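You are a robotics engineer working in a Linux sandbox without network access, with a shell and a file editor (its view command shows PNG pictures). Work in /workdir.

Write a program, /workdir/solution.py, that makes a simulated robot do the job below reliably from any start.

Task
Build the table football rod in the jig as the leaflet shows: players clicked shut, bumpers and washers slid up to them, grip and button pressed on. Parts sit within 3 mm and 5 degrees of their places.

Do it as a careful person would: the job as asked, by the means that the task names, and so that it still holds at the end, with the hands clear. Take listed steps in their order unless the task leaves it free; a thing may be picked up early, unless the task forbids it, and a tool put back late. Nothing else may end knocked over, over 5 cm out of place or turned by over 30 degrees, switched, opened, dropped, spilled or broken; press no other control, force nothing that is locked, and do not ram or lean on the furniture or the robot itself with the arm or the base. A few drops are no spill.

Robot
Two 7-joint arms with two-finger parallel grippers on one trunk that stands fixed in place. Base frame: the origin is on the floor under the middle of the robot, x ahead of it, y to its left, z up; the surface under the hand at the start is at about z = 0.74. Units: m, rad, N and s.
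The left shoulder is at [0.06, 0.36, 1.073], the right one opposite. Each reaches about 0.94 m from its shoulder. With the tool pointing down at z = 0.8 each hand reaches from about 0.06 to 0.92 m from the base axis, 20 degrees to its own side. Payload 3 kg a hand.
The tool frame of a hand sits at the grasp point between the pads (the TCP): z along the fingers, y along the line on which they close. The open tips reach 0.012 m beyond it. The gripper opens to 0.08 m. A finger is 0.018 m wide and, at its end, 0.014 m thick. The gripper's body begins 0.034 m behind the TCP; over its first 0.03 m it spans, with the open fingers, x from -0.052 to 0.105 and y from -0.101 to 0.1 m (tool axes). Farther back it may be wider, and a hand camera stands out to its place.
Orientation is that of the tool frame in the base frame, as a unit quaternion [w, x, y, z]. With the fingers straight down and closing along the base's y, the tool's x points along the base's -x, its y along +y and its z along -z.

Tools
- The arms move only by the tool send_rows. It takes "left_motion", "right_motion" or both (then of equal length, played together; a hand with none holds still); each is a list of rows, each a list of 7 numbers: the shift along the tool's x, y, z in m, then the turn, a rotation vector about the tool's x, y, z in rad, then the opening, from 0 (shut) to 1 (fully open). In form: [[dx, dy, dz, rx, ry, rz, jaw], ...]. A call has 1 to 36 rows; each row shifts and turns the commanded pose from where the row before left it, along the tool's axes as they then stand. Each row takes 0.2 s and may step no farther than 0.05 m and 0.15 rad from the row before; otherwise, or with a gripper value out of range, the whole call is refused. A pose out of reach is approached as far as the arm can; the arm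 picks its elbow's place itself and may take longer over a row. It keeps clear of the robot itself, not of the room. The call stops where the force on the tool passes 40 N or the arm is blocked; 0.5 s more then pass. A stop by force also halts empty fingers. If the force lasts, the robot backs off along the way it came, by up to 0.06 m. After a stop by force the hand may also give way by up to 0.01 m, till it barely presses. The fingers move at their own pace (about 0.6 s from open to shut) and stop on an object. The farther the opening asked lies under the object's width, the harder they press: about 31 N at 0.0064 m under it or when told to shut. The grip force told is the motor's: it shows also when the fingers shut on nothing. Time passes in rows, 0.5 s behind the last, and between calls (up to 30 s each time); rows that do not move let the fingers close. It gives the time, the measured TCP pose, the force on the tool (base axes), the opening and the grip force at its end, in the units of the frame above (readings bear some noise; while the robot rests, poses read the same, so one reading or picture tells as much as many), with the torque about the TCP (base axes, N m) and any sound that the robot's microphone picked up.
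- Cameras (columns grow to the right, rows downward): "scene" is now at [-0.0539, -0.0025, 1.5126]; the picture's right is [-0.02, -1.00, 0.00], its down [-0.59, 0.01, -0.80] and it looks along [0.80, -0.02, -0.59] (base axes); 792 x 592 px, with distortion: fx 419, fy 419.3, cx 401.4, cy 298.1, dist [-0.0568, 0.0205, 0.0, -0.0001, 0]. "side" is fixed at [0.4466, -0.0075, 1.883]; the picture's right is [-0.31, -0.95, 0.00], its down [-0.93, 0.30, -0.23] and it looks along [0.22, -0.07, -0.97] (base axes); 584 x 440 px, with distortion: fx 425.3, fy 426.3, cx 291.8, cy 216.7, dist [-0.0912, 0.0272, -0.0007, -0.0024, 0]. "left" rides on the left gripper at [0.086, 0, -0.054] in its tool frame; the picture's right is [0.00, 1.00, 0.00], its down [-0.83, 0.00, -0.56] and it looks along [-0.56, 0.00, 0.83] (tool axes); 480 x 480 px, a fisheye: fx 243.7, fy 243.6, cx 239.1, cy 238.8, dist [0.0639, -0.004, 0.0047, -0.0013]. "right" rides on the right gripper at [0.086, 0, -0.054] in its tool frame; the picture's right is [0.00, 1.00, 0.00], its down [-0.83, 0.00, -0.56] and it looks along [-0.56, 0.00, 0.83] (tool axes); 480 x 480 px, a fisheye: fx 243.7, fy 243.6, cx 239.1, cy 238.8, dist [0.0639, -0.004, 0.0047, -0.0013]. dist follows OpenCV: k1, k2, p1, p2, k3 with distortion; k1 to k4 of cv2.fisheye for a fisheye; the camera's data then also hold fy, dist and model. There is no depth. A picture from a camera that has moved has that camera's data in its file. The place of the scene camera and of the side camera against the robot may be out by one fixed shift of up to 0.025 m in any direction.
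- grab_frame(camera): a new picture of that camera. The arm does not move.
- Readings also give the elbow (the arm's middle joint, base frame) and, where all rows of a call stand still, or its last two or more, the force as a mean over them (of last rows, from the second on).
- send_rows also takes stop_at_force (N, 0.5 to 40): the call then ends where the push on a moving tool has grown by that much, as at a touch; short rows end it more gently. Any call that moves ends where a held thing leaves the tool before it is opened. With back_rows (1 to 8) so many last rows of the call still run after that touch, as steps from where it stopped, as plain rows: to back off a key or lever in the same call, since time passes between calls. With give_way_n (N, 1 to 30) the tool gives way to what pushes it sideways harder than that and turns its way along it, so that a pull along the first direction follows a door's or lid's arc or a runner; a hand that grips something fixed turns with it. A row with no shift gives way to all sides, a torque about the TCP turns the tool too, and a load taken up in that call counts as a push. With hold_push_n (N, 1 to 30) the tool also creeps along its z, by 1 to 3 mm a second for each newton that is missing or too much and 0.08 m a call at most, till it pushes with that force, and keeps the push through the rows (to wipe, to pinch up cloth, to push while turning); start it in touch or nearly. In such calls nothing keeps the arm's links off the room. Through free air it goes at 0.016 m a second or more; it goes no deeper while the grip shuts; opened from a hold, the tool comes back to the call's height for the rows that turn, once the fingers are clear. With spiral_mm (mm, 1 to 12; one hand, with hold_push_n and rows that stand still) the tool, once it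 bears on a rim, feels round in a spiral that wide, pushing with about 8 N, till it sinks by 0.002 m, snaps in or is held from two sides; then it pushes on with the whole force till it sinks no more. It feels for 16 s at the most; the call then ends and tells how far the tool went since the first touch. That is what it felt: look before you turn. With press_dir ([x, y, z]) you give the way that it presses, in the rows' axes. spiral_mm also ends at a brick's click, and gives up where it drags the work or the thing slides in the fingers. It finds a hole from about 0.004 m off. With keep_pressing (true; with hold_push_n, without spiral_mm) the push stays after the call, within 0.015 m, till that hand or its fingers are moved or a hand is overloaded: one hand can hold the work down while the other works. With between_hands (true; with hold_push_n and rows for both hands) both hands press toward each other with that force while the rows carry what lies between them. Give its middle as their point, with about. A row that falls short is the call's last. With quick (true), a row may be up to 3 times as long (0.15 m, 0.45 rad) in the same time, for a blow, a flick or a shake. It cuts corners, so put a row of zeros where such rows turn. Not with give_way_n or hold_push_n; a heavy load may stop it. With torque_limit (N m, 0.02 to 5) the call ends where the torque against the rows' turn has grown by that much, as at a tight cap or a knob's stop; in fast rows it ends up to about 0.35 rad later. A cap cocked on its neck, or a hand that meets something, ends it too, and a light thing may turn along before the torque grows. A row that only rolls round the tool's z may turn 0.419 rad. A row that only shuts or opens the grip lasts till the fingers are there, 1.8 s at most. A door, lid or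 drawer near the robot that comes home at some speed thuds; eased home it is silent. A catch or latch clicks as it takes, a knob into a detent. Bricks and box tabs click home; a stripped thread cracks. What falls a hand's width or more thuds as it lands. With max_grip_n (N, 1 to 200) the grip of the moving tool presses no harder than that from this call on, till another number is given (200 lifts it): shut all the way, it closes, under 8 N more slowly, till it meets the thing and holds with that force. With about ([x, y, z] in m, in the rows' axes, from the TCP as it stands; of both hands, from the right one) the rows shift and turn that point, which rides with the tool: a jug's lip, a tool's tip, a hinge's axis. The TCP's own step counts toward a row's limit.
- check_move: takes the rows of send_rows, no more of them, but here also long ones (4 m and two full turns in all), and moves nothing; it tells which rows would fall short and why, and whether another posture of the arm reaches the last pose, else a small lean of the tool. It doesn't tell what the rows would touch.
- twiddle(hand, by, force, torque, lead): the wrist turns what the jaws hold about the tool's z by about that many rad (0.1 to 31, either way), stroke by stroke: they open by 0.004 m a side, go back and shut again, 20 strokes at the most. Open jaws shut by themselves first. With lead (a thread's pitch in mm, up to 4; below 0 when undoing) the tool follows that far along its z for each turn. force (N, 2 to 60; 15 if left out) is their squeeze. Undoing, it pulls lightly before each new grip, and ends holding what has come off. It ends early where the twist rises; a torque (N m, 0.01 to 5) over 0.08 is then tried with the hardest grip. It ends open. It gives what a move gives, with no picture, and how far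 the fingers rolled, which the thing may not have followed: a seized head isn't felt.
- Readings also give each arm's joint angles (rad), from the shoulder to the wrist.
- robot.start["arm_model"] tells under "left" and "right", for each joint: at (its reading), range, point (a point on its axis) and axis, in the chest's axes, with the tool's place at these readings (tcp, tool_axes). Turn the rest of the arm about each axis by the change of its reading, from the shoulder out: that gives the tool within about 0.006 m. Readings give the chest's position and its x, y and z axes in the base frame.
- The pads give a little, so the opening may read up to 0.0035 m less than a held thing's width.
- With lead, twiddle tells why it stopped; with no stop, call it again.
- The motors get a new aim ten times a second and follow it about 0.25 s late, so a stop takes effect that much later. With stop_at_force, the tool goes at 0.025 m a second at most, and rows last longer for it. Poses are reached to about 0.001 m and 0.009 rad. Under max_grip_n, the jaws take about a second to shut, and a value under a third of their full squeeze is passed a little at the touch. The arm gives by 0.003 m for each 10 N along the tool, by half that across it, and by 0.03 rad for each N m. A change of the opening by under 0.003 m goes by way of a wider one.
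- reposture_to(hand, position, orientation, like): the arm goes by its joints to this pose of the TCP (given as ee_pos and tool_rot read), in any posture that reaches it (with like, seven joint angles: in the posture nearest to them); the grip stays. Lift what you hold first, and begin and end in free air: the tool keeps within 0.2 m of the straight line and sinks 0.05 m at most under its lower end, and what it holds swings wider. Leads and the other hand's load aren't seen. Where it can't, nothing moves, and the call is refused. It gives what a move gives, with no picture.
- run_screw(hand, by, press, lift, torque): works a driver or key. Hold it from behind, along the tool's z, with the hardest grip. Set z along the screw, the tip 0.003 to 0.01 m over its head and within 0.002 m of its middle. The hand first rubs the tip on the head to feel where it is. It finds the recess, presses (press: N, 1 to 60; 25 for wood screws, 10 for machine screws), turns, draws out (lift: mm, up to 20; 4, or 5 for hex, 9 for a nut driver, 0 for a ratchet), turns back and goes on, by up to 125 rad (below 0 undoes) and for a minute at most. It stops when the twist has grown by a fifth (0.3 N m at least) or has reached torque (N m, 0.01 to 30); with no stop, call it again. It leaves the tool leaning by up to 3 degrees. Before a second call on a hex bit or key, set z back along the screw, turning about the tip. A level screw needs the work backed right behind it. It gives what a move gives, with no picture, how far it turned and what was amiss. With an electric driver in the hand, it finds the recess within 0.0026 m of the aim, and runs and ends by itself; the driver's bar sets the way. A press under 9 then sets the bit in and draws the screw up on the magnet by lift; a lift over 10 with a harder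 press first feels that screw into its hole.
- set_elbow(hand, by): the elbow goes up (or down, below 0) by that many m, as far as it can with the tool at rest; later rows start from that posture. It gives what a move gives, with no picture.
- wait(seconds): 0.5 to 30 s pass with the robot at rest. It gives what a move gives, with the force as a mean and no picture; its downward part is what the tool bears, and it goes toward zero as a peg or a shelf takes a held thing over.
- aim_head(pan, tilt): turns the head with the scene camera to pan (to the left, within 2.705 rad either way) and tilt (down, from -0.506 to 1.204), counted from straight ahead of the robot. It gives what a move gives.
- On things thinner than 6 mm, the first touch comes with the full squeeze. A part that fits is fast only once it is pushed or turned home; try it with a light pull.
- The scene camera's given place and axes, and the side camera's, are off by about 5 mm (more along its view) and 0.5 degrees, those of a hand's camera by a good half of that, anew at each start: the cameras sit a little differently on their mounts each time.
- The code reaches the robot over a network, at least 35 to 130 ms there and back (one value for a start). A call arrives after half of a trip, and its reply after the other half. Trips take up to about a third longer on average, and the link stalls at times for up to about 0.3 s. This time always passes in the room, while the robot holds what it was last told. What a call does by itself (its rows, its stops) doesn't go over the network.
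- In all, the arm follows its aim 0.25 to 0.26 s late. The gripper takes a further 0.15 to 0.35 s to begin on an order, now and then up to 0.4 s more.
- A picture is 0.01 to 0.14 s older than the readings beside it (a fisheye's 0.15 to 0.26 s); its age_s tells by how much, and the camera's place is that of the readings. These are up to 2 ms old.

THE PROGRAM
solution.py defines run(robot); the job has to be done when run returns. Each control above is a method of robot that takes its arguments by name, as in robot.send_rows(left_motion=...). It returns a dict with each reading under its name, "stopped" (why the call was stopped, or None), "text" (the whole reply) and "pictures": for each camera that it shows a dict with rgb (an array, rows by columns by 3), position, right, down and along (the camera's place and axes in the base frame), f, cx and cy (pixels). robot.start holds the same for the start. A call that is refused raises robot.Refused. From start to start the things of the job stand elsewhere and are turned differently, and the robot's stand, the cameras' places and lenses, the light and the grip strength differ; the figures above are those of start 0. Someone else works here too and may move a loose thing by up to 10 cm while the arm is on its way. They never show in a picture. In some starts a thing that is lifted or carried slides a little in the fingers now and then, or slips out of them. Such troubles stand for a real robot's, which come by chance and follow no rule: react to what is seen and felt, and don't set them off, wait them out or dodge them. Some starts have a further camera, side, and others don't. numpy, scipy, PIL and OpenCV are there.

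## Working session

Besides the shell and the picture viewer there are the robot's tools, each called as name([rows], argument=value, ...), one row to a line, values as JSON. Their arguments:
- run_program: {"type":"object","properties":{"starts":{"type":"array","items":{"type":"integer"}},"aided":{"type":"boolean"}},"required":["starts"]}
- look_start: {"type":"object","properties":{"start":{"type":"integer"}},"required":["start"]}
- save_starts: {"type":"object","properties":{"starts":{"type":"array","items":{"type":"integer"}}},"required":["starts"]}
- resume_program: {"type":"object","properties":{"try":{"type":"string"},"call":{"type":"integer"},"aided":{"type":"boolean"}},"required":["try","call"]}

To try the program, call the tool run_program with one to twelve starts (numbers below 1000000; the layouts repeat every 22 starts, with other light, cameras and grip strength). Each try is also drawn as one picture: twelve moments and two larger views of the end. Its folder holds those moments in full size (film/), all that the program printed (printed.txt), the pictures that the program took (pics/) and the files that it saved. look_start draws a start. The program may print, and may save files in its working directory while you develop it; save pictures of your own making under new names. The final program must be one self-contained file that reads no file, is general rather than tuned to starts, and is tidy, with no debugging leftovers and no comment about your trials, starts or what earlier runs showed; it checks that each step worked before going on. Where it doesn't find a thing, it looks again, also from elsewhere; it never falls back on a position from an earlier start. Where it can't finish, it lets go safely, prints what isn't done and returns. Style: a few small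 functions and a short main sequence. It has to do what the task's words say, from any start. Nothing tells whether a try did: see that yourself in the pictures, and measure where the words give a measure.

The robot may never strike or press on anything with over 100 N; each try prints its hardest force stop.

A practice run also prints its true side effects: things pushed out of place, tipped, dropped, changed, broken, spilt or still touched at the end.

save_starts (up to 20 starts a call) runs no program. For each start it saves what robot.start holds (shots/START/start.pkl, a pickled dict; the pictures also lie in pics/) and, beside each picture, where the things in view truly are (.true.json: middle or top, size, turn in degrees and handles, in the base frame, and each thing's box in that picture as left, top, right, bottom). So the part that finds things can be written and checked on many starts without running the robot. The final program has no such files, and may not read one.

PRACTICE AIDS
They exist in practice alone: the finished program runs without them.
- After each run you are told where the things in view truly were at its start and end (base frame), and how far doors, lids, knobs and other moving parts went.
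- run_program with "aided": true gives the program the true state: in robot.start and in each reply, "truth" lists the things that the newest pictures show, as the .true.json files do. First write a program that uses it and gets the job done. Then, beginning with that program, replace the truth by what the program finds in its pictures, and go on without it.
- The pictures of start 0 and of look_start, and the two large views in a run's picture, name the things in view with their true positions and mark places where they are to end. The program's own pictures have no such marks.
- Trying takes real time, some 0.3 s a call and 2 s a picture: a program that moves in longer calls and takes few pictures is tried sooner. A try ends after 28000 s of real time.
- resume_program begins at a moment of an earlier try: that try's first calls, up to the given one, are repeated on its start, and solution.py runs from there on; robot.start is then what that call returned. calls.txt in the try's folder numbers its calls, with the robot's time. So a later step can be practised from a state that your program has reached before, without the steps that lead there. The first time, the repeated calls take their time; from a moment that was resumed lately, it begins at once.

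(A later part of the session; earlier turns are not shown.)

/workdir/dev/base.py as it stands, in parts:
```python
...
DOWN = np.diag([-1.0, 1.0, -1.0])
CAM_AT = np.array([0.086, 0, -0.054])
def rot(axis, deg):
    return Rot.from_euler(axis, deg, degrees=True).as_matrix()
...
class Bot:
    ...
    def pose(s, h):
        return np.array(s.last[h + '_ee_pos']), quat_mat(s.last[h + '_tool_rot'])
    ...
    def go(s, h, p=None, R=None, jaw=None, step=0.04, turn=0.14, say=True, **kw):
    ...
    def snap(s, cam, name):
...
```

run_program(starts=[0], aided=true)

```text
start 0: the program ran to its end; ended at 23 s after 26 calls; force stops 0; side effects: none; picture: runs/004_start0/film.png
truly, at the start (base frame, m): steel rod middle [0.905, -0.13, 0.777], turned 90.0 degrees; pegged player shell middle [0.641, 0.116, 0.749], turned -115.0 degrees; pegged player shell middle [0.776, 0.279, 0.749], turned 8.0 degrees; pegged player shell middle [0.672, 0.287, 0.749], turned 170.0 degrees; rubber bumper middle [0.639, 0.005, 0.763], turned 0.0 degrees; nylon washer middle [0.641, 0.056, 0.763], turned -180.0 degrees; rubber bumper middle [0.639, -0.265, 0.763], turned 0.0 degrees; nylon washer middle [0.642, -0.316, 0.763], turned -180.0 degrees; striped player shell middle [0.714, -0.464, 0.746], turned -2.0 degrees; striped player shell middle [0.624, -0.427, 0.746], turned -24.0 degrees; striped player shell middle [0.766, -0.668, 0.746], turned 107.0 degrees; wooden grip middle [0.641, -0.1, 0.762], turned 180.0 degrees; end button middle [0.641, -0.199, 0.761], turned 134.0 degrees
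truly, at the end (base frame, m): steel rod middle [0.905, -0.13, 0.777], turned 90.0 degrees; pegged player shell middle [0.641, 0.116, 0.749], turned -115.0 degrees; pegged player shell middle [0.776, 0.279, 0.749], turned 8.0 degrees; pegged player shell middle [0.672, 0.287, 0.749], turned 170.0 degrees; rubber bumper middle [0.639, 0.005, 0.763], turned 0.0 degrees; nylon washer middle [0.641, 0.056, 0.763], turned -180.0 degrees; rubber bumper middle [0.639, -0.265, 0.763], turned 0.0 degrees; nylon washer middle [0.642, -0.316, 0.763], turned -180.0 degrees; striped player shell middle [0.714, -0.464, 0.746], turned -2.0 degrees; striped player shell middle [0.624, -0.427, 0.746], turned -24.0 degrees; striped player shell middle [0.766, -0.668, 0.746], turned 107.0 degrees; wooden grip middle [0.641, -0.1, 0.762], turned 180.0 degrees; end button middle [0.641, -0.199, 0.761], turned 134.0 degrees; leaflet middle [1.084, -0.203, 0.873], turned -86.0 degrees
truly, parts that move: floor fan vanes turns from 0 (shut) to 180 (open) degrees: 0 at the start, 0 to 0 on the way, 0 at the end
 about the tool's z of: [1.745, -4.014]"]
9.0 right [ 0.889  -0.1524  0.9844] err [ 66.6555 -22.4    134.5571] [  0.07 -36.1   -0.25] F [0.1, -0.4, 0.1] T [0.01, -0.01, 0.03] w 0.08 g 0.0 q [ 0.26  1.19  0.    0.48 -0.08  1.2   0.28] None ['right hand out of reach, approached as far as the arm can: row 1 (row 1: the arm is stretched; short by 0.021 m and 0.087 rad)', "right joints allow a turn about the tool's z of: [1.745, -4.014]"]
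10.2 right [ 0.8719 -0.1826  0.9552] err [ 49.5555 107.4    105.3571] [  0.21 -28.38  -0.15] F [0.4, -0.4, -0.3] T [0.01, 0.0, -0.05] w 0.08 g 0.1 q [ 0.22  1.15  0.02  0.58 -0.05  1.26  0.23] None ['right hand out of reach, approached as far as the arm can: row 2 (row 2: the arm is stretched; short by 0.021 m and 0.07 rad)', "right joints allow a turn about the tool's z of: [1.92, -3.84]"]
12.4 right [ 0.6823 -0.261   0.8203] err [-0.0445 -1.      0.4571] [ 0.13 -0.08  0.09] F [-0.2, 0.0, 0.4] T [0.05, -0.01, -0.02] w 0.08 g 0.2 q [0.1  0.77 0.05 1.55 0.02 1.17 0.13] None ["right joints allow a turn about the tool's z of: [2.269, -4.189]"]
14.1 right [ 0.6827 -0.1006  0.819 ] err [ 0.3555 -0.6    -0.8429] [-0.7   0.04  0.01] F [1.0, -0.5, -0.3] T [0.01, 0.02, 0.0] w 0.08 g 0.1 q [0.29 0.91 0.1  1.3  0.03 1.27 0.36] None ["right joints allow a turn about the tool's z of: [1.92, -4.363]"]
16.6 right [ 0.7216 -0.4487  0.7979] err [-0.7445  1.3    -1.9429] [0.62 0.15 0.24] F [0.0, 0.3, -0.3] T [-0.07, -0.03, 0.02] w 0.08 g 0.0 q [-0.1   0.93 -0.03  1.31 -0.01  1.25 -0.12] None ["right joints allow a turn about the tool's z of: [2.443, -3.84]"]
19.3 left [0.7623 0.2794 0.8004] err [-0.0445 -0.6     0.5571] [ 0.23 -0.19 -0.04] F [-0.3, 0.5, 0.5] T [0.0, -0.02, -0.02] w 0.0801 g 0.0 q [ 0.16  1.1  -0.09  0.98  0.11  1.4   0.06] None ["left joints allow a turn about the tool's z of: [4.014, -2.094]"]
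21.0 left [0.6815 0.1014 0.8004] err [-0.8445  1.4     0.5571] [-0.07  0.04  0.25] F [0.5, 0.1, -0.2] T [-0.04, 0.0, 0.01] w 0.0801 g 0.1 q [ 0.38  0.93 -0.02  1.3   0.15  1.24  0.29] None ["left joints allow a turn about the tool's z of: [4.363, -1.92]"]
22.6 left [0.7371 0.0729 0.8188] err [-85.2445  42.9    -31.0429] [-0.29  0.04 -0.3 ] F [0.1, -0.4, 0.3] T [-0.02, 0.01, -0.02] w 0.0801 g 0.1 q [ 0.37  1.3  -0.    0.57  0.13  1.6   0.34] None ['left hand out of reach, approached as far as the arm can: row 3 (row 3: the arm is stretched; short by 0.034 m and 0.0 rad)', "left joints allow a turn about the tool's z of: [4.014, -1.745]"]
```

```bash
cd /workdir; ls runs/004_start0 runs/004_start0/*/ | head -90; cut -c1-330 runs/004_start0/printed.txt | head -50; cat runs/004_start0/calls.txt | head
```

```text
runs/004_start0:
calls.txt
film
film.png
jig0.pkl
jig1.pkl
jig2.pkl
jig3.pkl
leaf0.pkl
leaf1.pkl
leaf2.pkl
peg0.pkl
peg1.pkl
pics
printed.txt
scene.pkl
solution.py
str0.pkl
tray0.pkl
tray1.pkl

runs/004_start0/film/:
00_0s.png
01_0s.png
02_5s.png
03_5s.png
04_12s.png
05_12s.png
06_19s.png
07_19s.png
08_23s.png
09_23s.png
10_23s.png
11_23s.png

runs/004_start0/pics/:
000_left.json
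000_left.png
000_right.json
000_right.png
000_scene.json
000_scene.png
000_side.json
000_side.png
004_right.json
004_right.png
006_right.json
006_right.png
008_right.json
008_right.png
010_right.json
010_right.png
012_right.json
012_right.png
014_right.json
014_right.png
017_right.json
017_right.png
019_right.json
019_right.png
021_right.json
021_right.png
024_left.json
024_left.png
026_left.json
026_left.png
028_left.json
028_left.png
029_scene.json
029_scene.png
/workdir/runs/004_start0 ['.link', 'solution.py', 'printed.txt', 'pics']
2.2 left [0.5004 0.3503 1.0506] err [0.4 0.3 0.6] [-0.23  0.    0.  ] F [0.2, -0.1, -0.1] T [0.04, -0.01, -0.02] w 0.0801 g 0.2 q [ 0.2  -0.3  -0.17  2.45 -0.06  0.99  0.07] None ["left joints allow a turn about the tool's z of: [4.363, -2.094]"]
time_s: 2.2
left_ee_pos: [0.5004, 0.3503, 1.0506]
left_tool_rot: [0.0, 0.0, 1.0, -0.002]
left_ft_force: [0.2, -0.1, -0.1]
left_wrist_torque: [0.04, -0.01, -0.02]
left_width: 0.0801
left_finger_force: 0.2
left_joint angles: [0.201, -0.302, -0.173, 2.449, -0.058, 0.991, 0.066]
left_elbow: [0.0459, 0.3759, 1.4027]
right_ee_pos: [0.5652, -0.3982, 1.0475]
right_tool_rot: [0.0, -0.001, 1.0, 0.0]
right_ft_force: [0.5, -0.4, 0.0]
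right_wrist_torque: [-0.01, 0.0, -0.02]
right_width: 0.08
right_finger_force: 0.0
right_joint angles: [-0.096, -0.096, 0.021, 2.244, 0.002, 0.991, -0.079]
right_elbow: [0.1148, -0.3602, 1.3963]
left joints allow a turn about the tool's z of: [4.363, -2.094]
chest position: [0.0002, 0.0, 1.073]
chest axes: [[1.0, 0.0001, -0.0001], [-0.0001, 1.0, 0.0001], [0.0001, -0.0001, 1.0]]
head pan, tilt: [-0.023, 0.637] ['stopped', 'text', 'time_s', 'left_ee_pos', 'left_tool_rot', 'left_ft_force', 'left_wrist_torque', 'left_width', 'left_finger_force', 'left_joint angles', 'left_elbow', 'right_ee_pos', 'right_tool_rot', 'right_ft_force', 'right_wrist_torque', 'right_width', 'right_finger_force', 'right_joint angl
5.3 right [ 0.8989 -0.1503  0.9985] err [-0.3827 -0.3    -0.1703] [ 0.15  0.08 -0.21] F [0.4, 0.3, -1.8] T [0.02, 0.05, 0.01] w 0.08 g 0.1 q [ 0.24  1.14  0.06  0.55 -0.16  1.12  0.3 ] None ["right joints allow a turn about the tool's z of: [1.745, -4.014]"]
6.2 right [ 0.8998 -0.154   0.9977] err [-37.2458  66.      27.6016] [ 0.14 -5.04 -0.21] F [0.3, -1.1, 0.3] T [0.0, 0.0, 0.01] w 0.08 g 0.1 q [ 0.24  1.14  0.07  0.55 -0.16  1.11  0.3 ] None ['right hand out of reach, approached as far as the arm can: row 1 (row 1: the arm is stretched; short by 0.025 m and 0.017 rad)', "right j
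7.1 right [ 0.9    -0.1527  0.9975] err [-37.0458 -72.7     27.4016] [ 0.13 -4.92 -0.1 ] F [-0.4, 0.1, 0.8] T [-0.02, -0.01, 0.0] w 0.08 g 0.0 q [ 0.25  1.18  0.04  0.49 -0.13  1.14  0.29] None ['right hand out of reach, approached as far as the arm can: row 1 (row 1: the arm is stretched; short by 0.028 m and 0.035 rad)', "righ
8.0 right [ 0.8963 -0.1527  0.994 ] err [ 73.9555 -22.7     74.1571] [ -0.04 -38.64  -0.23] F [-0.5, -0.2, 0.2] T [0.03, 0.03, -0.02] w 0.08 g 0.0 q [ 0.26  1.16  0.    0.52 -0.1   1.14  0.29] None ['right hand out of reach, approached as far as the arm can: row 1 (row 1: the arm is stretched; short by 0.019 m and 0.122 rad)', "
9.0 right [ 0.889  -0.1524  0.9844] err [ 66.6555 -22.4    134.5571] [  0.07 -36.1   -0.25] F [0.1, -0.4, 0.1] T [0.01, -0.01, 0.03] w 0.08 g 0.0 q [ 0.26  1.19  0.    0.48 -0.08  1.2   0.28] None ['right hand out of reach, approached as far as the arm can: row 1 (row 1: the arm is stretched; short by 0.021 m and 0.087 rad)', "r
10.2 right [ 0.8719 -0.1826  0.9552] err [ 49.5555 107.4    105.3571] [  0.21 -28.38  -0.15] F [0.4, -0.4, -0.3] T [0.01, 0.0, -0.05] w 0.08 g 0.1 q [ 0.22  1.15  0.02  0.58 -0.05  1.26  0.23] None ['right hand out of reach, approached as far as the arm can: row 2 (row 2: the arm is stretched; short by 0.021 m and 0.07 rad)', "r
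12.4 right [ 0.6823 -0.261   0.8203] err [-0.0445 -1.      0.4571] [ 0.13 -0.08  0.09] F [-0.2, 0.0, 0.4] T [0.05, -0.01, -0.02] w 0.08 g 0.2 q [0.1  0.77 0.05 1.55 0.02 1.17 0.13] None ["right joints allow a turn about the tool's z of: [2.269, -4.189]"]
14.1 right [ 0.6827 -0.1006  0.819 ] err [ 0.3555 -0.6    -0.8429] [-0.7   0.04  0.01] F [1.0, -0.5, -0.3] T [0.01, 0.02, 0.0] w 0.08 g 0.1 q [0.29 0.91 0.1  1.3  0.03 1.27 0.36] None ["right joints allow a turn about the tool's z of: [1.92, -4.363]"]
16.6 right [ 0.7216 -0.4487  0.7979] err [-0.7445  1.3    -1.9429] [0.62 0.15 0.24] F [0.0, 0.3, -0.3] T [-0.07, -0.03, 0.02] w 0.08 g 0.0 q [-0.1   0.93 -0.03  1.31 -0.01  1.25 -0.12] None ["right joints allow a turn about the tool's z of: [2.443, -3.84]"]
19.3 left [0.7623 0.2794 0.8004] err [-0.0445 -0.6     0.5571] [ 0.23 -0.19 -0.04] F [-0.3, 0.5, 0.5] T [0.0, -0.02, -0.02] w 0.0801 g 0.0 q [ 0.16  1.1  -0.09  0.98  0.11  1.4   0.06] None ["left joints allow a turn about the tool's z of: [4.014, -2.094]"]
21.0 left [0.6815 0.1014 0.8004] err [-0.8445  1.4     0.5571] [-0.07  0.04  0.25] F [0.5, 0.1, -0.2] T [-0.04, 0.0, 0.01] w 0.0801 g 0.1 q [ 0.38  0.93 -0.02  1.3   0.15  1.24  0.29] None ["left joints allow a turn about the tool's z of: [4.363, -1.92]"]
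22.6 left [0.7371 0.0729 0.8188] err [-85.2445  42.9    -31.0429] [-0.29  0.04 -0.3 ] F [0.1, -0.4, 0.3] T [-0.02, 0.01, -0.02] w 0.0801 g 0.1 q [ 0.37  1.3  -0.    0.57  0.13  1.6   0.34] None ['left hand out of reach, approached as far as the arm can: row 3 (row 3: the arm is stretched; short by 0.034 m and 0.0 rad)', "left jo
1 2.2 s send_rows
2 5.3 s send_rows
3 5.5 s grab_frame
4 6.2 s send_rows
5 6.3 s grab_frame
6 7.1 s send_rows
7 7.2 s grab_frame
8 8.0 s send_rows
9 8.1 s grab_frame
10 9.0 s send_rows
```

View /workdir/runs/004_start0/film.png

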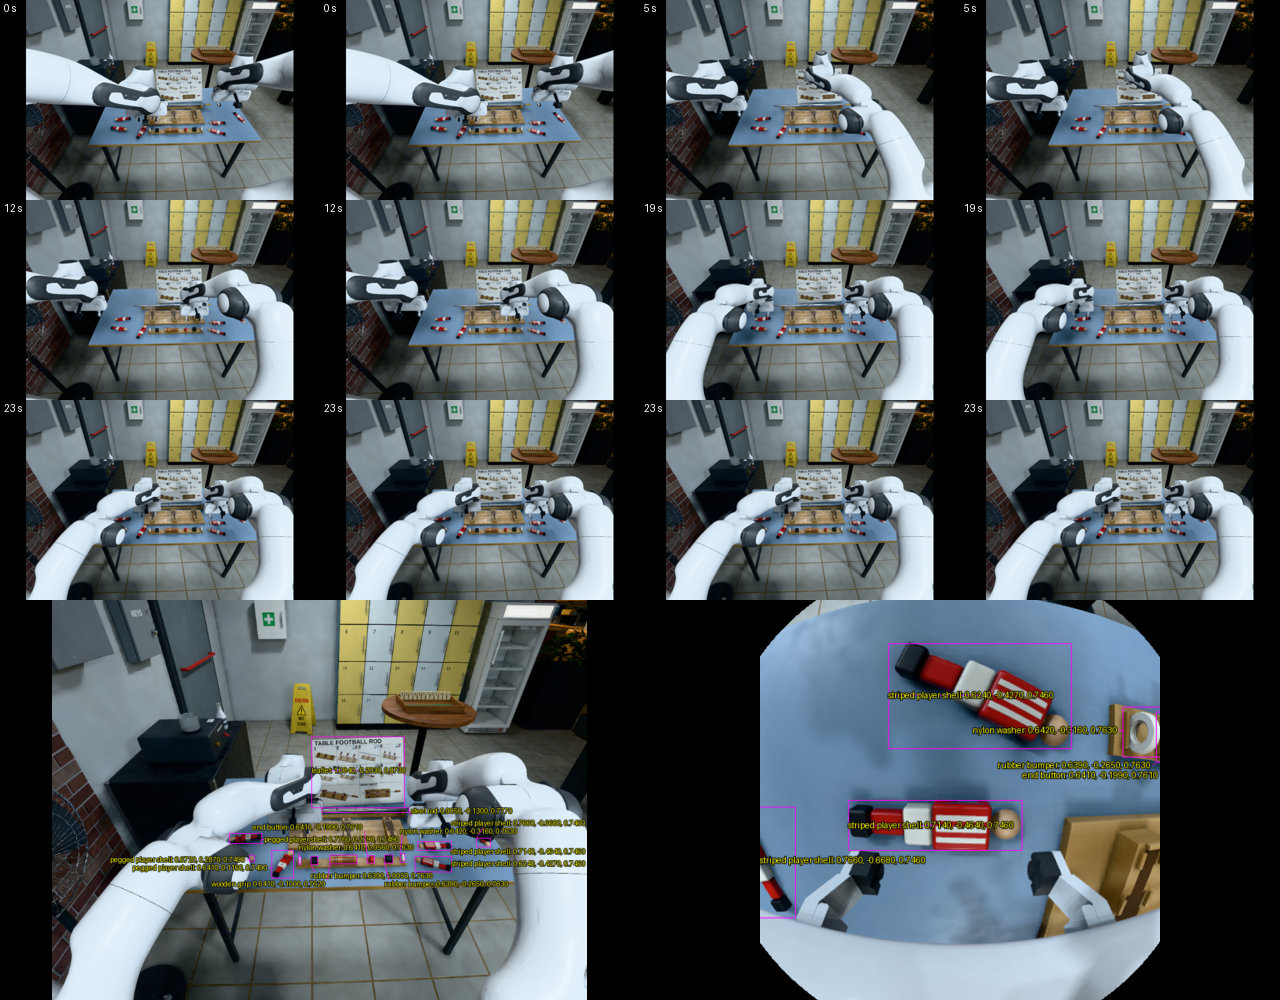

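```bash
cd /workdir/dev; cat > mont.py <<'E'
import sys,pickle,cv2,numpy as np
# mont.py out scale cols files...
out,sc,cols=sys.argv[1],float(sys.argv[2]),int(sys.argv[3])
ims=[]
for f in sys.argv[4:]:
    crop=None
    if ':' in f: f,c=f.split(':'); crop=[int(v) for v in c.split(',')]
    im=pickle.load(open(f,'rb'))['rgb'][:,:,::-1] if f.endswith('.pkl') else cv2.imread(f)
    if crop: im=im[crop[1]:crop[3],crop[0]:crop[2]]
    im=cv2.resize(im,None,fx=sc,fy=sc,interpolation=cv2.INTER_CUBIC if sc>1 else cv2.INTER_AREA)
    cv2.putText(im,f.split('/')[-1][:-4],(4,14),0,0.5,(0,255,255),1)
    ims.append(im)
H=max(i.shape[0] for i in ims);W=max(i.shape[1] for i in ims)
rows=(len(ims)+cols-1)//cols
M=np.zeros((rows*H,cols*W,3),np.uint8)
for k,i in enumerate(ims): M[k//cols*H:k//cols*H+i.shape[0],k%cols*W:k%cols*W+i.shape[1]]=i
cv2.imwrite(out,M)
E
R=../runs/004_start0; python3 mont.py /tmp/a.png 1.6 2 $R/{tray0,tray1,peg0,peg1}.pkl;  python3 mont.py /tmp/b.png 1.6 2 $R/{leaf0,jig2,jig3,str0}.pkl
```

```text
(no output)
```

View /tmp/a.png

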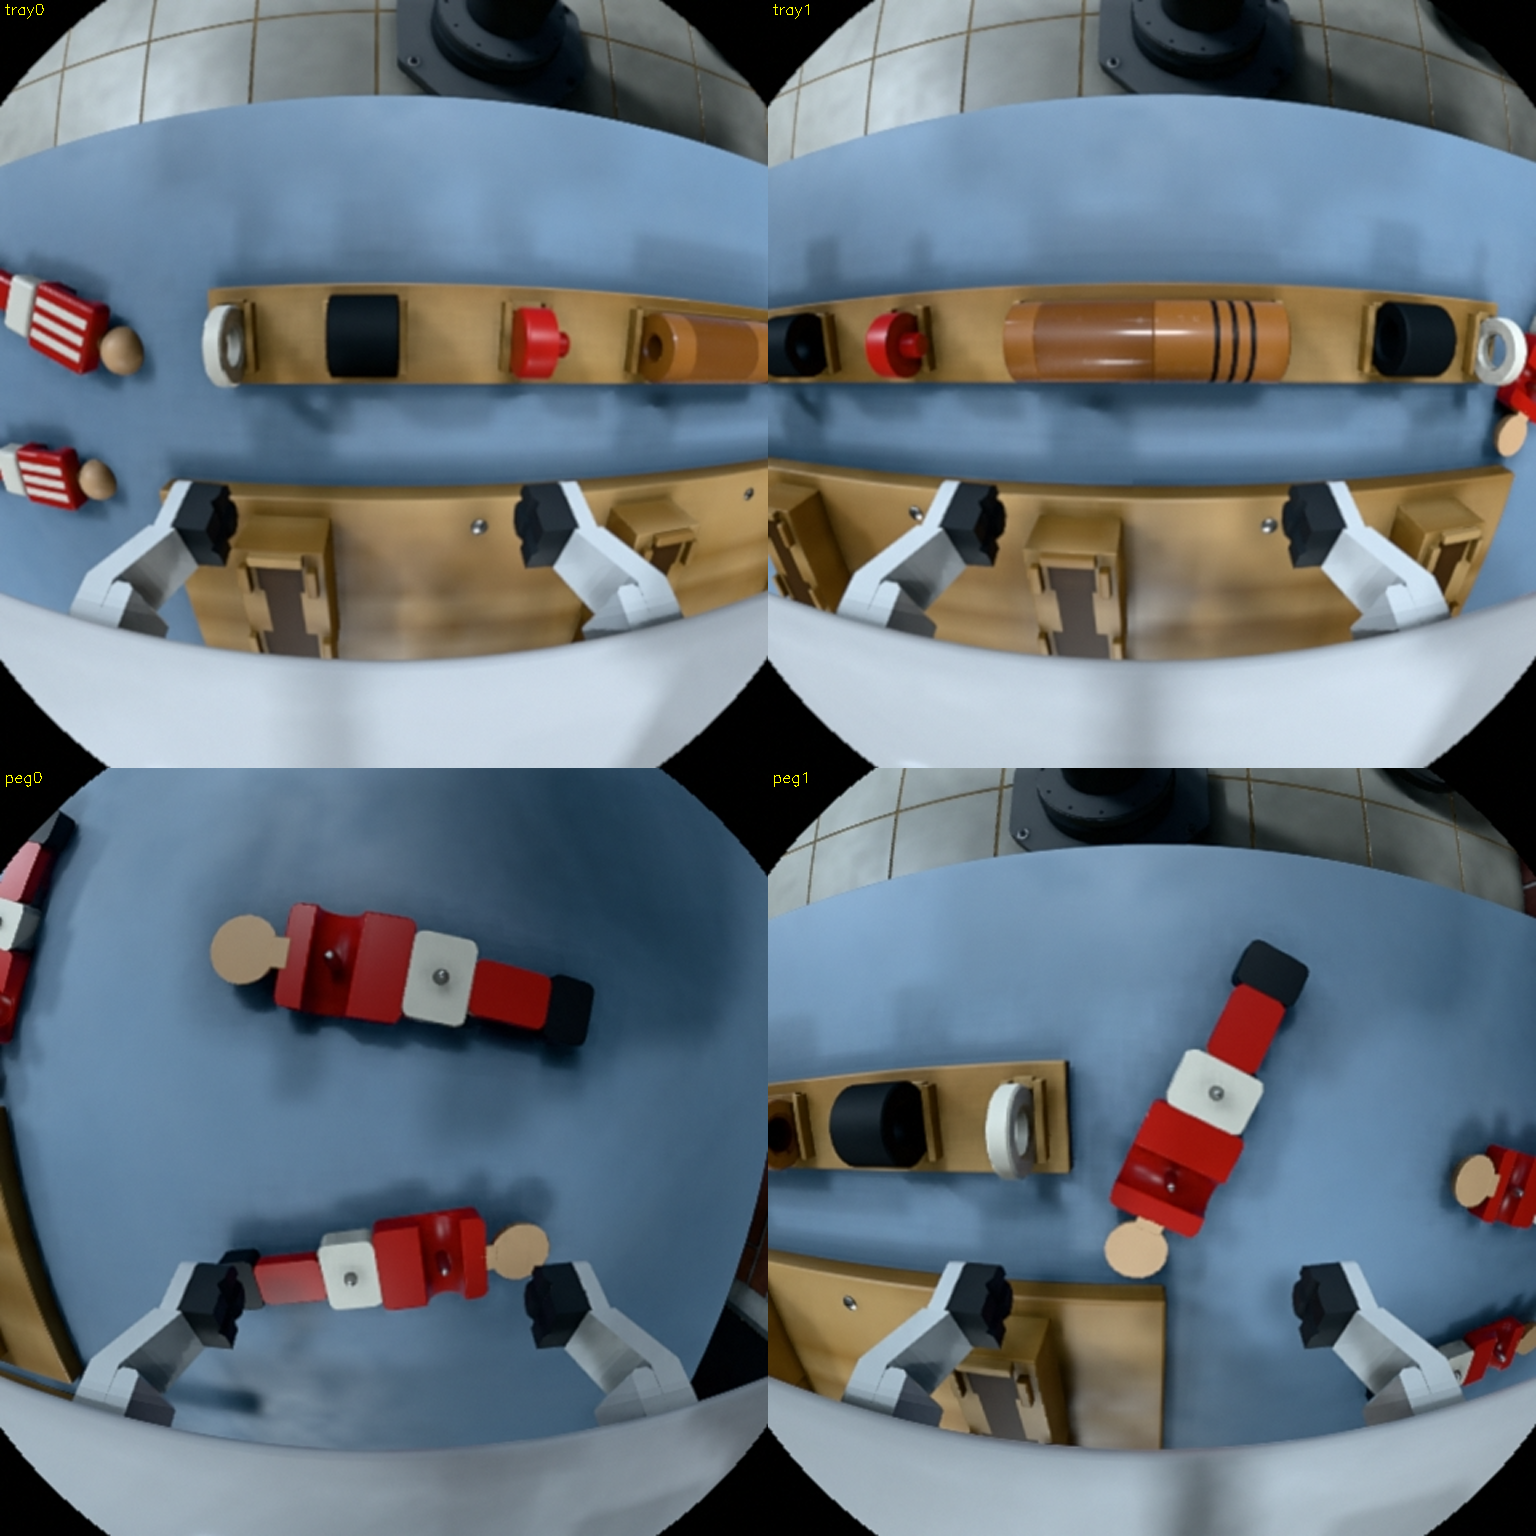

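View /tmp/b.png

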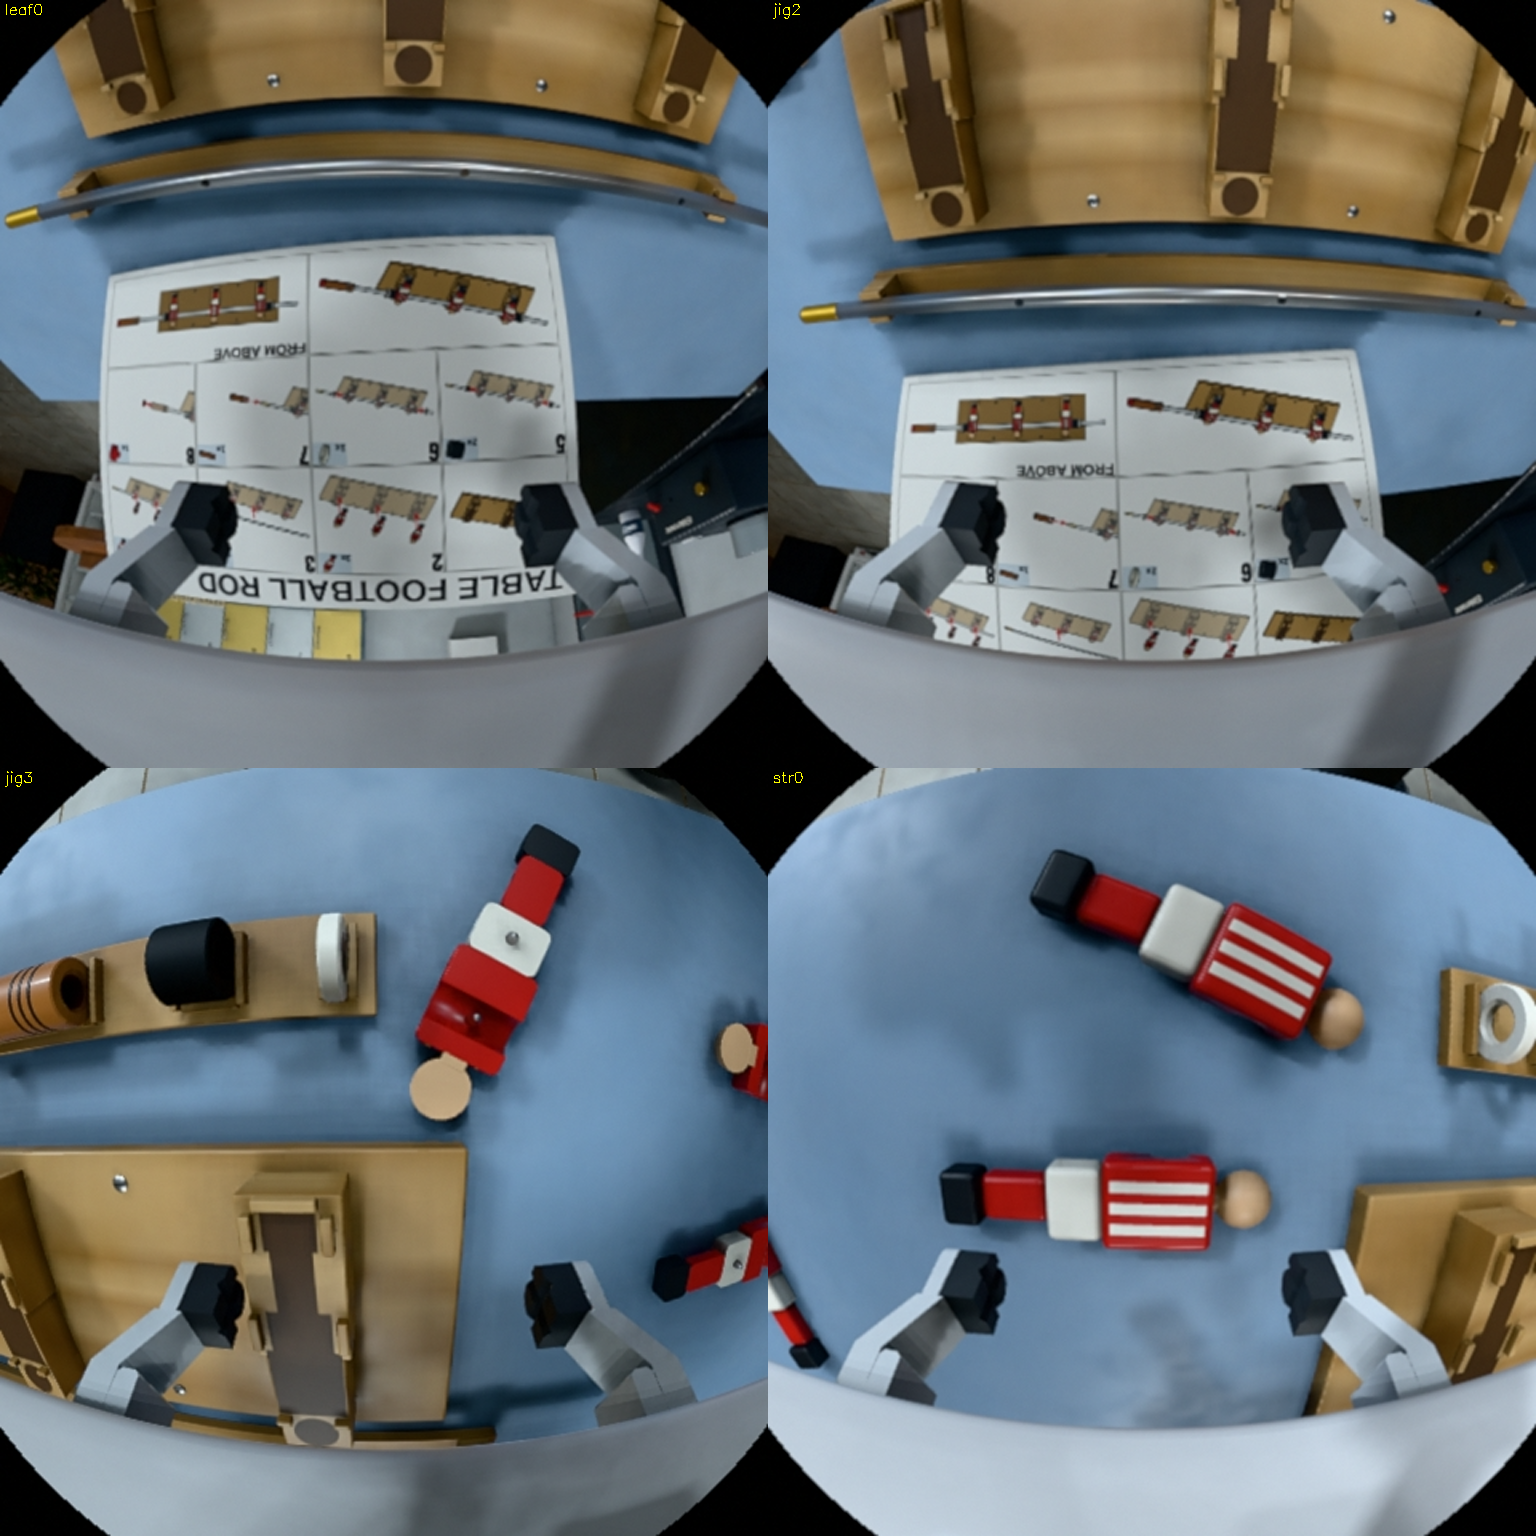

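```bash
cd /workdir/dev; cat >> base.py <<'E'
SHOULDER = {'left': np.array([0.06, 0.36, 1.073]), 'right': np.array([0.06, -0.36, 1.073])}
def stretch(h, p, R):
    d = np.array(p) - 0.207 * R[:, 2] - SHOULDER[h]
    a = d @ R[:, 2]
    return np.hypot(a, np.sqrt(max(d @ d - a * a, 0)) - 0.088)
def tool(yaw=0, fwd=0, side=0):
    return rot('x', side) @ rot('y', -fwd) @ rot('z', yaw) @ DOWN
E
cat > e2.py <<'E'
def run(robot):
    b = Bot(robot)
    def cam(h, c, R, name):
        p = np.array(c) - R @ CAM_AT
        st = stretch(h, p, R)
        if st > 0.716 or p[2] < 0.815: print('skip', name, st, p); return
        b.go(h, p, R, say=False); print(name, round(st,3), b.pose(h)[0] - p, b.last['stopped'])
        b.snap(h, name)
    b.go('left', [0.5, 0.35, 1.05], say=False)
    for i,(c,R) in enumerate([([0.70,-0.29,0.89],tool(0,0)),([0.75,-0.29,0.885],tool(0,0)),([0.74,-0.36,0.885],tool(0,0)),([0.72,-0.22,0.885],tool(0,0)),
        ([0.78,-0.29,0.86],tool(0,20)),([0.72,-0.13,0.89],tool(0,0)),([0.80,-0.40,0.87],tool(0,15)),
        ([0.79,-0.38,0.885],tool(90,0)), ([0.84,-0.38,0.885],tool(90,10)),
        ([0.90,-0.29,0.92],tool(150,0)),([0.90,-0.29,0.89],tool(180,0)),([0.86,-0.29,0.89],tool(180,0)),([0.93,-0.29,0.92],tool(180,15)),([0.88,-0.13,0.93],tool(180,10)),([0.94,-0.42,0.92],tool(180,15))]):
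        cam('right', c, R, f'n{i}')
    b.go('right', [0.85,-0.25,1.0], tool(180,45))
    for i,(c,R) in enumerate([([0.92,-0.28,1.02],tool(180,90)),([0.90,-0.13,1.02],tool(180,90)),([0.90,-0.2,0.95],tool(180,85))]):
        cam('right', c, R, f'l{i}')
    b.go('right', [0.7,-0.25,1.0], tool(180,20))
    b.go('right', [0.55,-0.12,1.0], tool(180,0))
    b.go('right', [0.55,-0.12,1.0], tool(90,0))
    b.go('left', [0.50,0.2,1.0], tool(0,0))
    b.go('left', [0.55,0.15,0.98], tool(-90,0,-50))
    b.snap('left','g0')
    b.go('right', [0.55,-0.10,1.0], tool(0,0))
    b.snap('left','g1')
    b.go('right', [0.55,-0.10,1.0], tool(-90,0), jaw=0.3)
    b.snap('left','g2')
    b.snap('scene','g3')
E
cat base.py e2.py > ../solution.py
```

```text
(no output)
```

run_program(starts=[0])

```text
start 0: the program ran to its end; ended at 58 s after 49 calls; force stops 0; side effects: none; picture: runs/005_start0/film.png
truly, at the start (base frame, m): steel rod middle [0.905, -0.13, 0.777], turned 90.0 degrees; pegged player shell middle [0.641, 0.116, 0.749], turned -115.0 degrees; pegged player shell middle [0.776, 0.279, 0.749], turned 8.0 degrees; pegged player shell middle [0.672, 0.287, 0.749], turned 170.0 degrees; rubber bumper middle [0.639, 0.005, 0.763], turned 0.0 degrees; nylon washer middle [0.641, 0.056, 0.763], turned -180.0 degrees; rubber bumper middle [0.639, -0.265, 0.763], turned 0.0 degrees; nylon washer middle [0.642, -0.316, 0.763], turned -180.0 degrees; striped player shell middle [0.714, -0.464, 0.746], turned -2.0 degrees; striped player shell middle [0.624, -0.427, 0.746], turned -24.0 degrees; striped player shell middle [0.766, -0.668, 0.746], turned 107.0 degrees; wooden grip middle [0.641, -0.1, 0.762], turned 180.0 degrees; end button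 middle [0.641, -0.199, 0.761], turned 134.0 degrees
truly, at the end (base frame, m): steel rod middle [0.905, -0.13, 0.777], turned 90.0 degrees; pegged player shell middle [0.641, 0.116, 0.749], turned -115.0 degrees; pegged player shell middle [0.776, 0.279, 0.749], turned 8.0 degrees; pegged player shell middle [0.672, 0.287, 0.749], turned 170.0 degrees; rubber bumper middle [0.639, 0.005, 0.763], turned 0.0 degrees; nylon washer middle [0.641, 0.056, 0.763], turned -180.0 degrees; rubber bumper middle [0.639, -0.265, 0.763], turned 0.0 degrees; nylon washer middle [0.642, -0.316, 0.763], turned -180.0 degrees; striped player shell middle [0.714, -0.464, 0.746], turned -2.0 degrees; striped player shell middle [0.624, -0.427, 0.746], turned -24.0 degrees; striped player shell middle [0.766, -0.668, 0.746], turned 107.0 degrees; wooden grip middle [0.641, -0.1, 0.762], turned 180.0 degrees; end button middle [0.641, -0.199, 0.761], turned 134.0 degrees
truly, parts that move: floor fan vanes turns from 0 (shut) to 180 (open) degrees: 0 at the start, 0 to 0 on the way, 0 at the end
3 [ 0.0012  0.0017 -0.0006] None
n6 0.702 [-0.0007 -0.0019 -0.0003] None
n7 0.646 [ 0.0009  0.0014 -0.0001] None
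n8 0.672 [0.     0.0002 0.0002] None
n9 0.686 [-0.0002 -0.0001 -0.0005] None
n10 0.67 [-0.0009 -0.0006  0.0005] None
n11 0.63 [ 0.0008  0.0009 -0.0008] None
n12 0.667 [-0.0004 -0.0006  0.    ] None
n13 0.659 [-0.0003 -0.0004 -0.0002] None
n14 0.677 [-0.0001 -0.0004  0.0002] None
30.2 right [ 0.8511 -0.2508  1.0002] err [ 1.1 -0.8  0.2] [-0.17 -0.03 -0.19] F [0.8, -0.7, 0.0] T [0.02, 0.0, 0.04] w 0.08 g 0.1 q [-0.16  0.66  0.3   1.59 -1.02  0.22 -2.21] None ["right joints allow a turn about the tool's z of: [5.76, -1.571]"]
l0 0.711 [ 0.0005  0.0027 -0.0003] None
l1 0.71 [ 0.0011 -0.0015 -0.0007] None
l2 0.705 [-0.001   0.0023  0.0014] None
39.5 right [ 0.7015 -0.2503  0.9998] err [ 1.5 -0.3 -0.2] [0.09 0.19 0.13] F [0.1, -0.7, 0.3] T [0.01, 0.01, 0.03] w 0.08 g 0.1 q [-0.47  0.31  0.67  2.03 -0.46  0.56 -2.65] None ["right joints allow a turn about the tool's z of: [5.061, -1.396]"]
41.1 right [ 0.5504 -0.1204  1.0012] err [ 0.4 -0.4  1.2] [-0.34 -0.11 -0.46] F [0.0, -0.8, -1.1] T [0.03, 0.0, 0.0] w 0.08 g 0.1 q [-0.39  0.12  0.86  2.16 -0.12  0.91 -2.59] None ["right joints allow a turn about the tool's z of: [4.712, -1.571]"]
44.8 right [ 0.5498 -0.1198  0.9991] err [-0.2  0.2 -0.9] [0.32 0.32 0.32] F [0.6, -0.2, 0.0] T [0.0, 0.0, 0.02] w 0.08 g 0.0 q [-0.26  0.1   0.72  2.17 -0.08  0.9  -1.06] None ["right joints allow a turn about the tool's z of: [3.142, -3.142]"]
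47.0 left [0.4998 0.2009 0.9994] err [-0.2  0.9 -0.6] [0. 0. 0.] F [0.0, 0.8, -0.5] T [-0.01, 0.02, -0.01] w 0.0801 g 0.0 q [ 0.33 -0.14  0.02  2.44  0.    0.85  0.34] None ["left joints allow a turn about the tool's z of: [4.014, -1.745]"]
50.9 left [0.5498 0.1499 0.9803] err [-0.2 -0.1  0.3] [ 0.06 -0.14 -0.11] F [-0.4, -0.9, -0.5] T [0.0, -0.04, -0.03] w 0.0801 g 0.0 q [ 0.5   0.08 -0.3   2.32  1.18  0.98 -2.21] None ["left joints allow a turn about the tool's z of: [1.396, -4.189]"]
54.0 right [ 0.5498 -0.1002  0.9999] err [-0.2 -0.2 -0.1] [ 0.23 -0.34 -0.46] F [-0.2, 0.8, 0.2] T [0.02, 0.01, -0.01] w 0.08 g 0.0 q [-0.11  0.12  0.61  2.14 -0.09  0.9   0.56] None ["right joints allow a turn about the tool's z of: [1.396, -4.712]"]
57.3 right [ 0.5497 -0.1006  0.9998] err [-0.3 -0.6 -0.2] [-0.08  0.41  0.16] F [-0.4, -0.8, 0.4] T [0.02, 0.0, -0.02] w 0.0241 g 0.1 q [ 0.28  0.1   0.21  2.13 -0.03  0.92  2.07] None ["right joints allow a turn about the tool's z of: [0.0, -5.76]"]
```

```bash
cd /workdir/dev; R=../runs/005_start0; head -7 $R/printed.txt; python3 - <<'E'
import pickle,cv2
for n in 'l0','l1','l2':
    im=pickle.load(open(f'../runs/005_start0/{n}.pkl','rb'))['rgb'][:,:,::-1]
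    cv2.imwrite(f'/tmp/{n}.png',im)
E
python3 mont.py /tmp/a.png 3.3 1 /tmp/l0.png:0,0,480,330;  python3 mont.py /tmp/b.png 1.2 3 $R/{g0,g1,g2,n1,n7,n10}.pkl
```

```text
n0 0.642 [-0.0006  0.0001  0.0003] None
n1 0.692 [ 0.0004 -0.0003  0.    ] None
n2 0.679 [ 0.0001 -0.0006  0.001 ] None
n3 0.672 [ 0.0004 -0.0011 -0.0019] None
n4 0.673 [-0.0009  0.0009  0.0004] None
n5 0.693 [ 0.0012  0.0017 -0.0006] None
n6 0.702 [-0.0007 -0.0019 -0.0003] None
```

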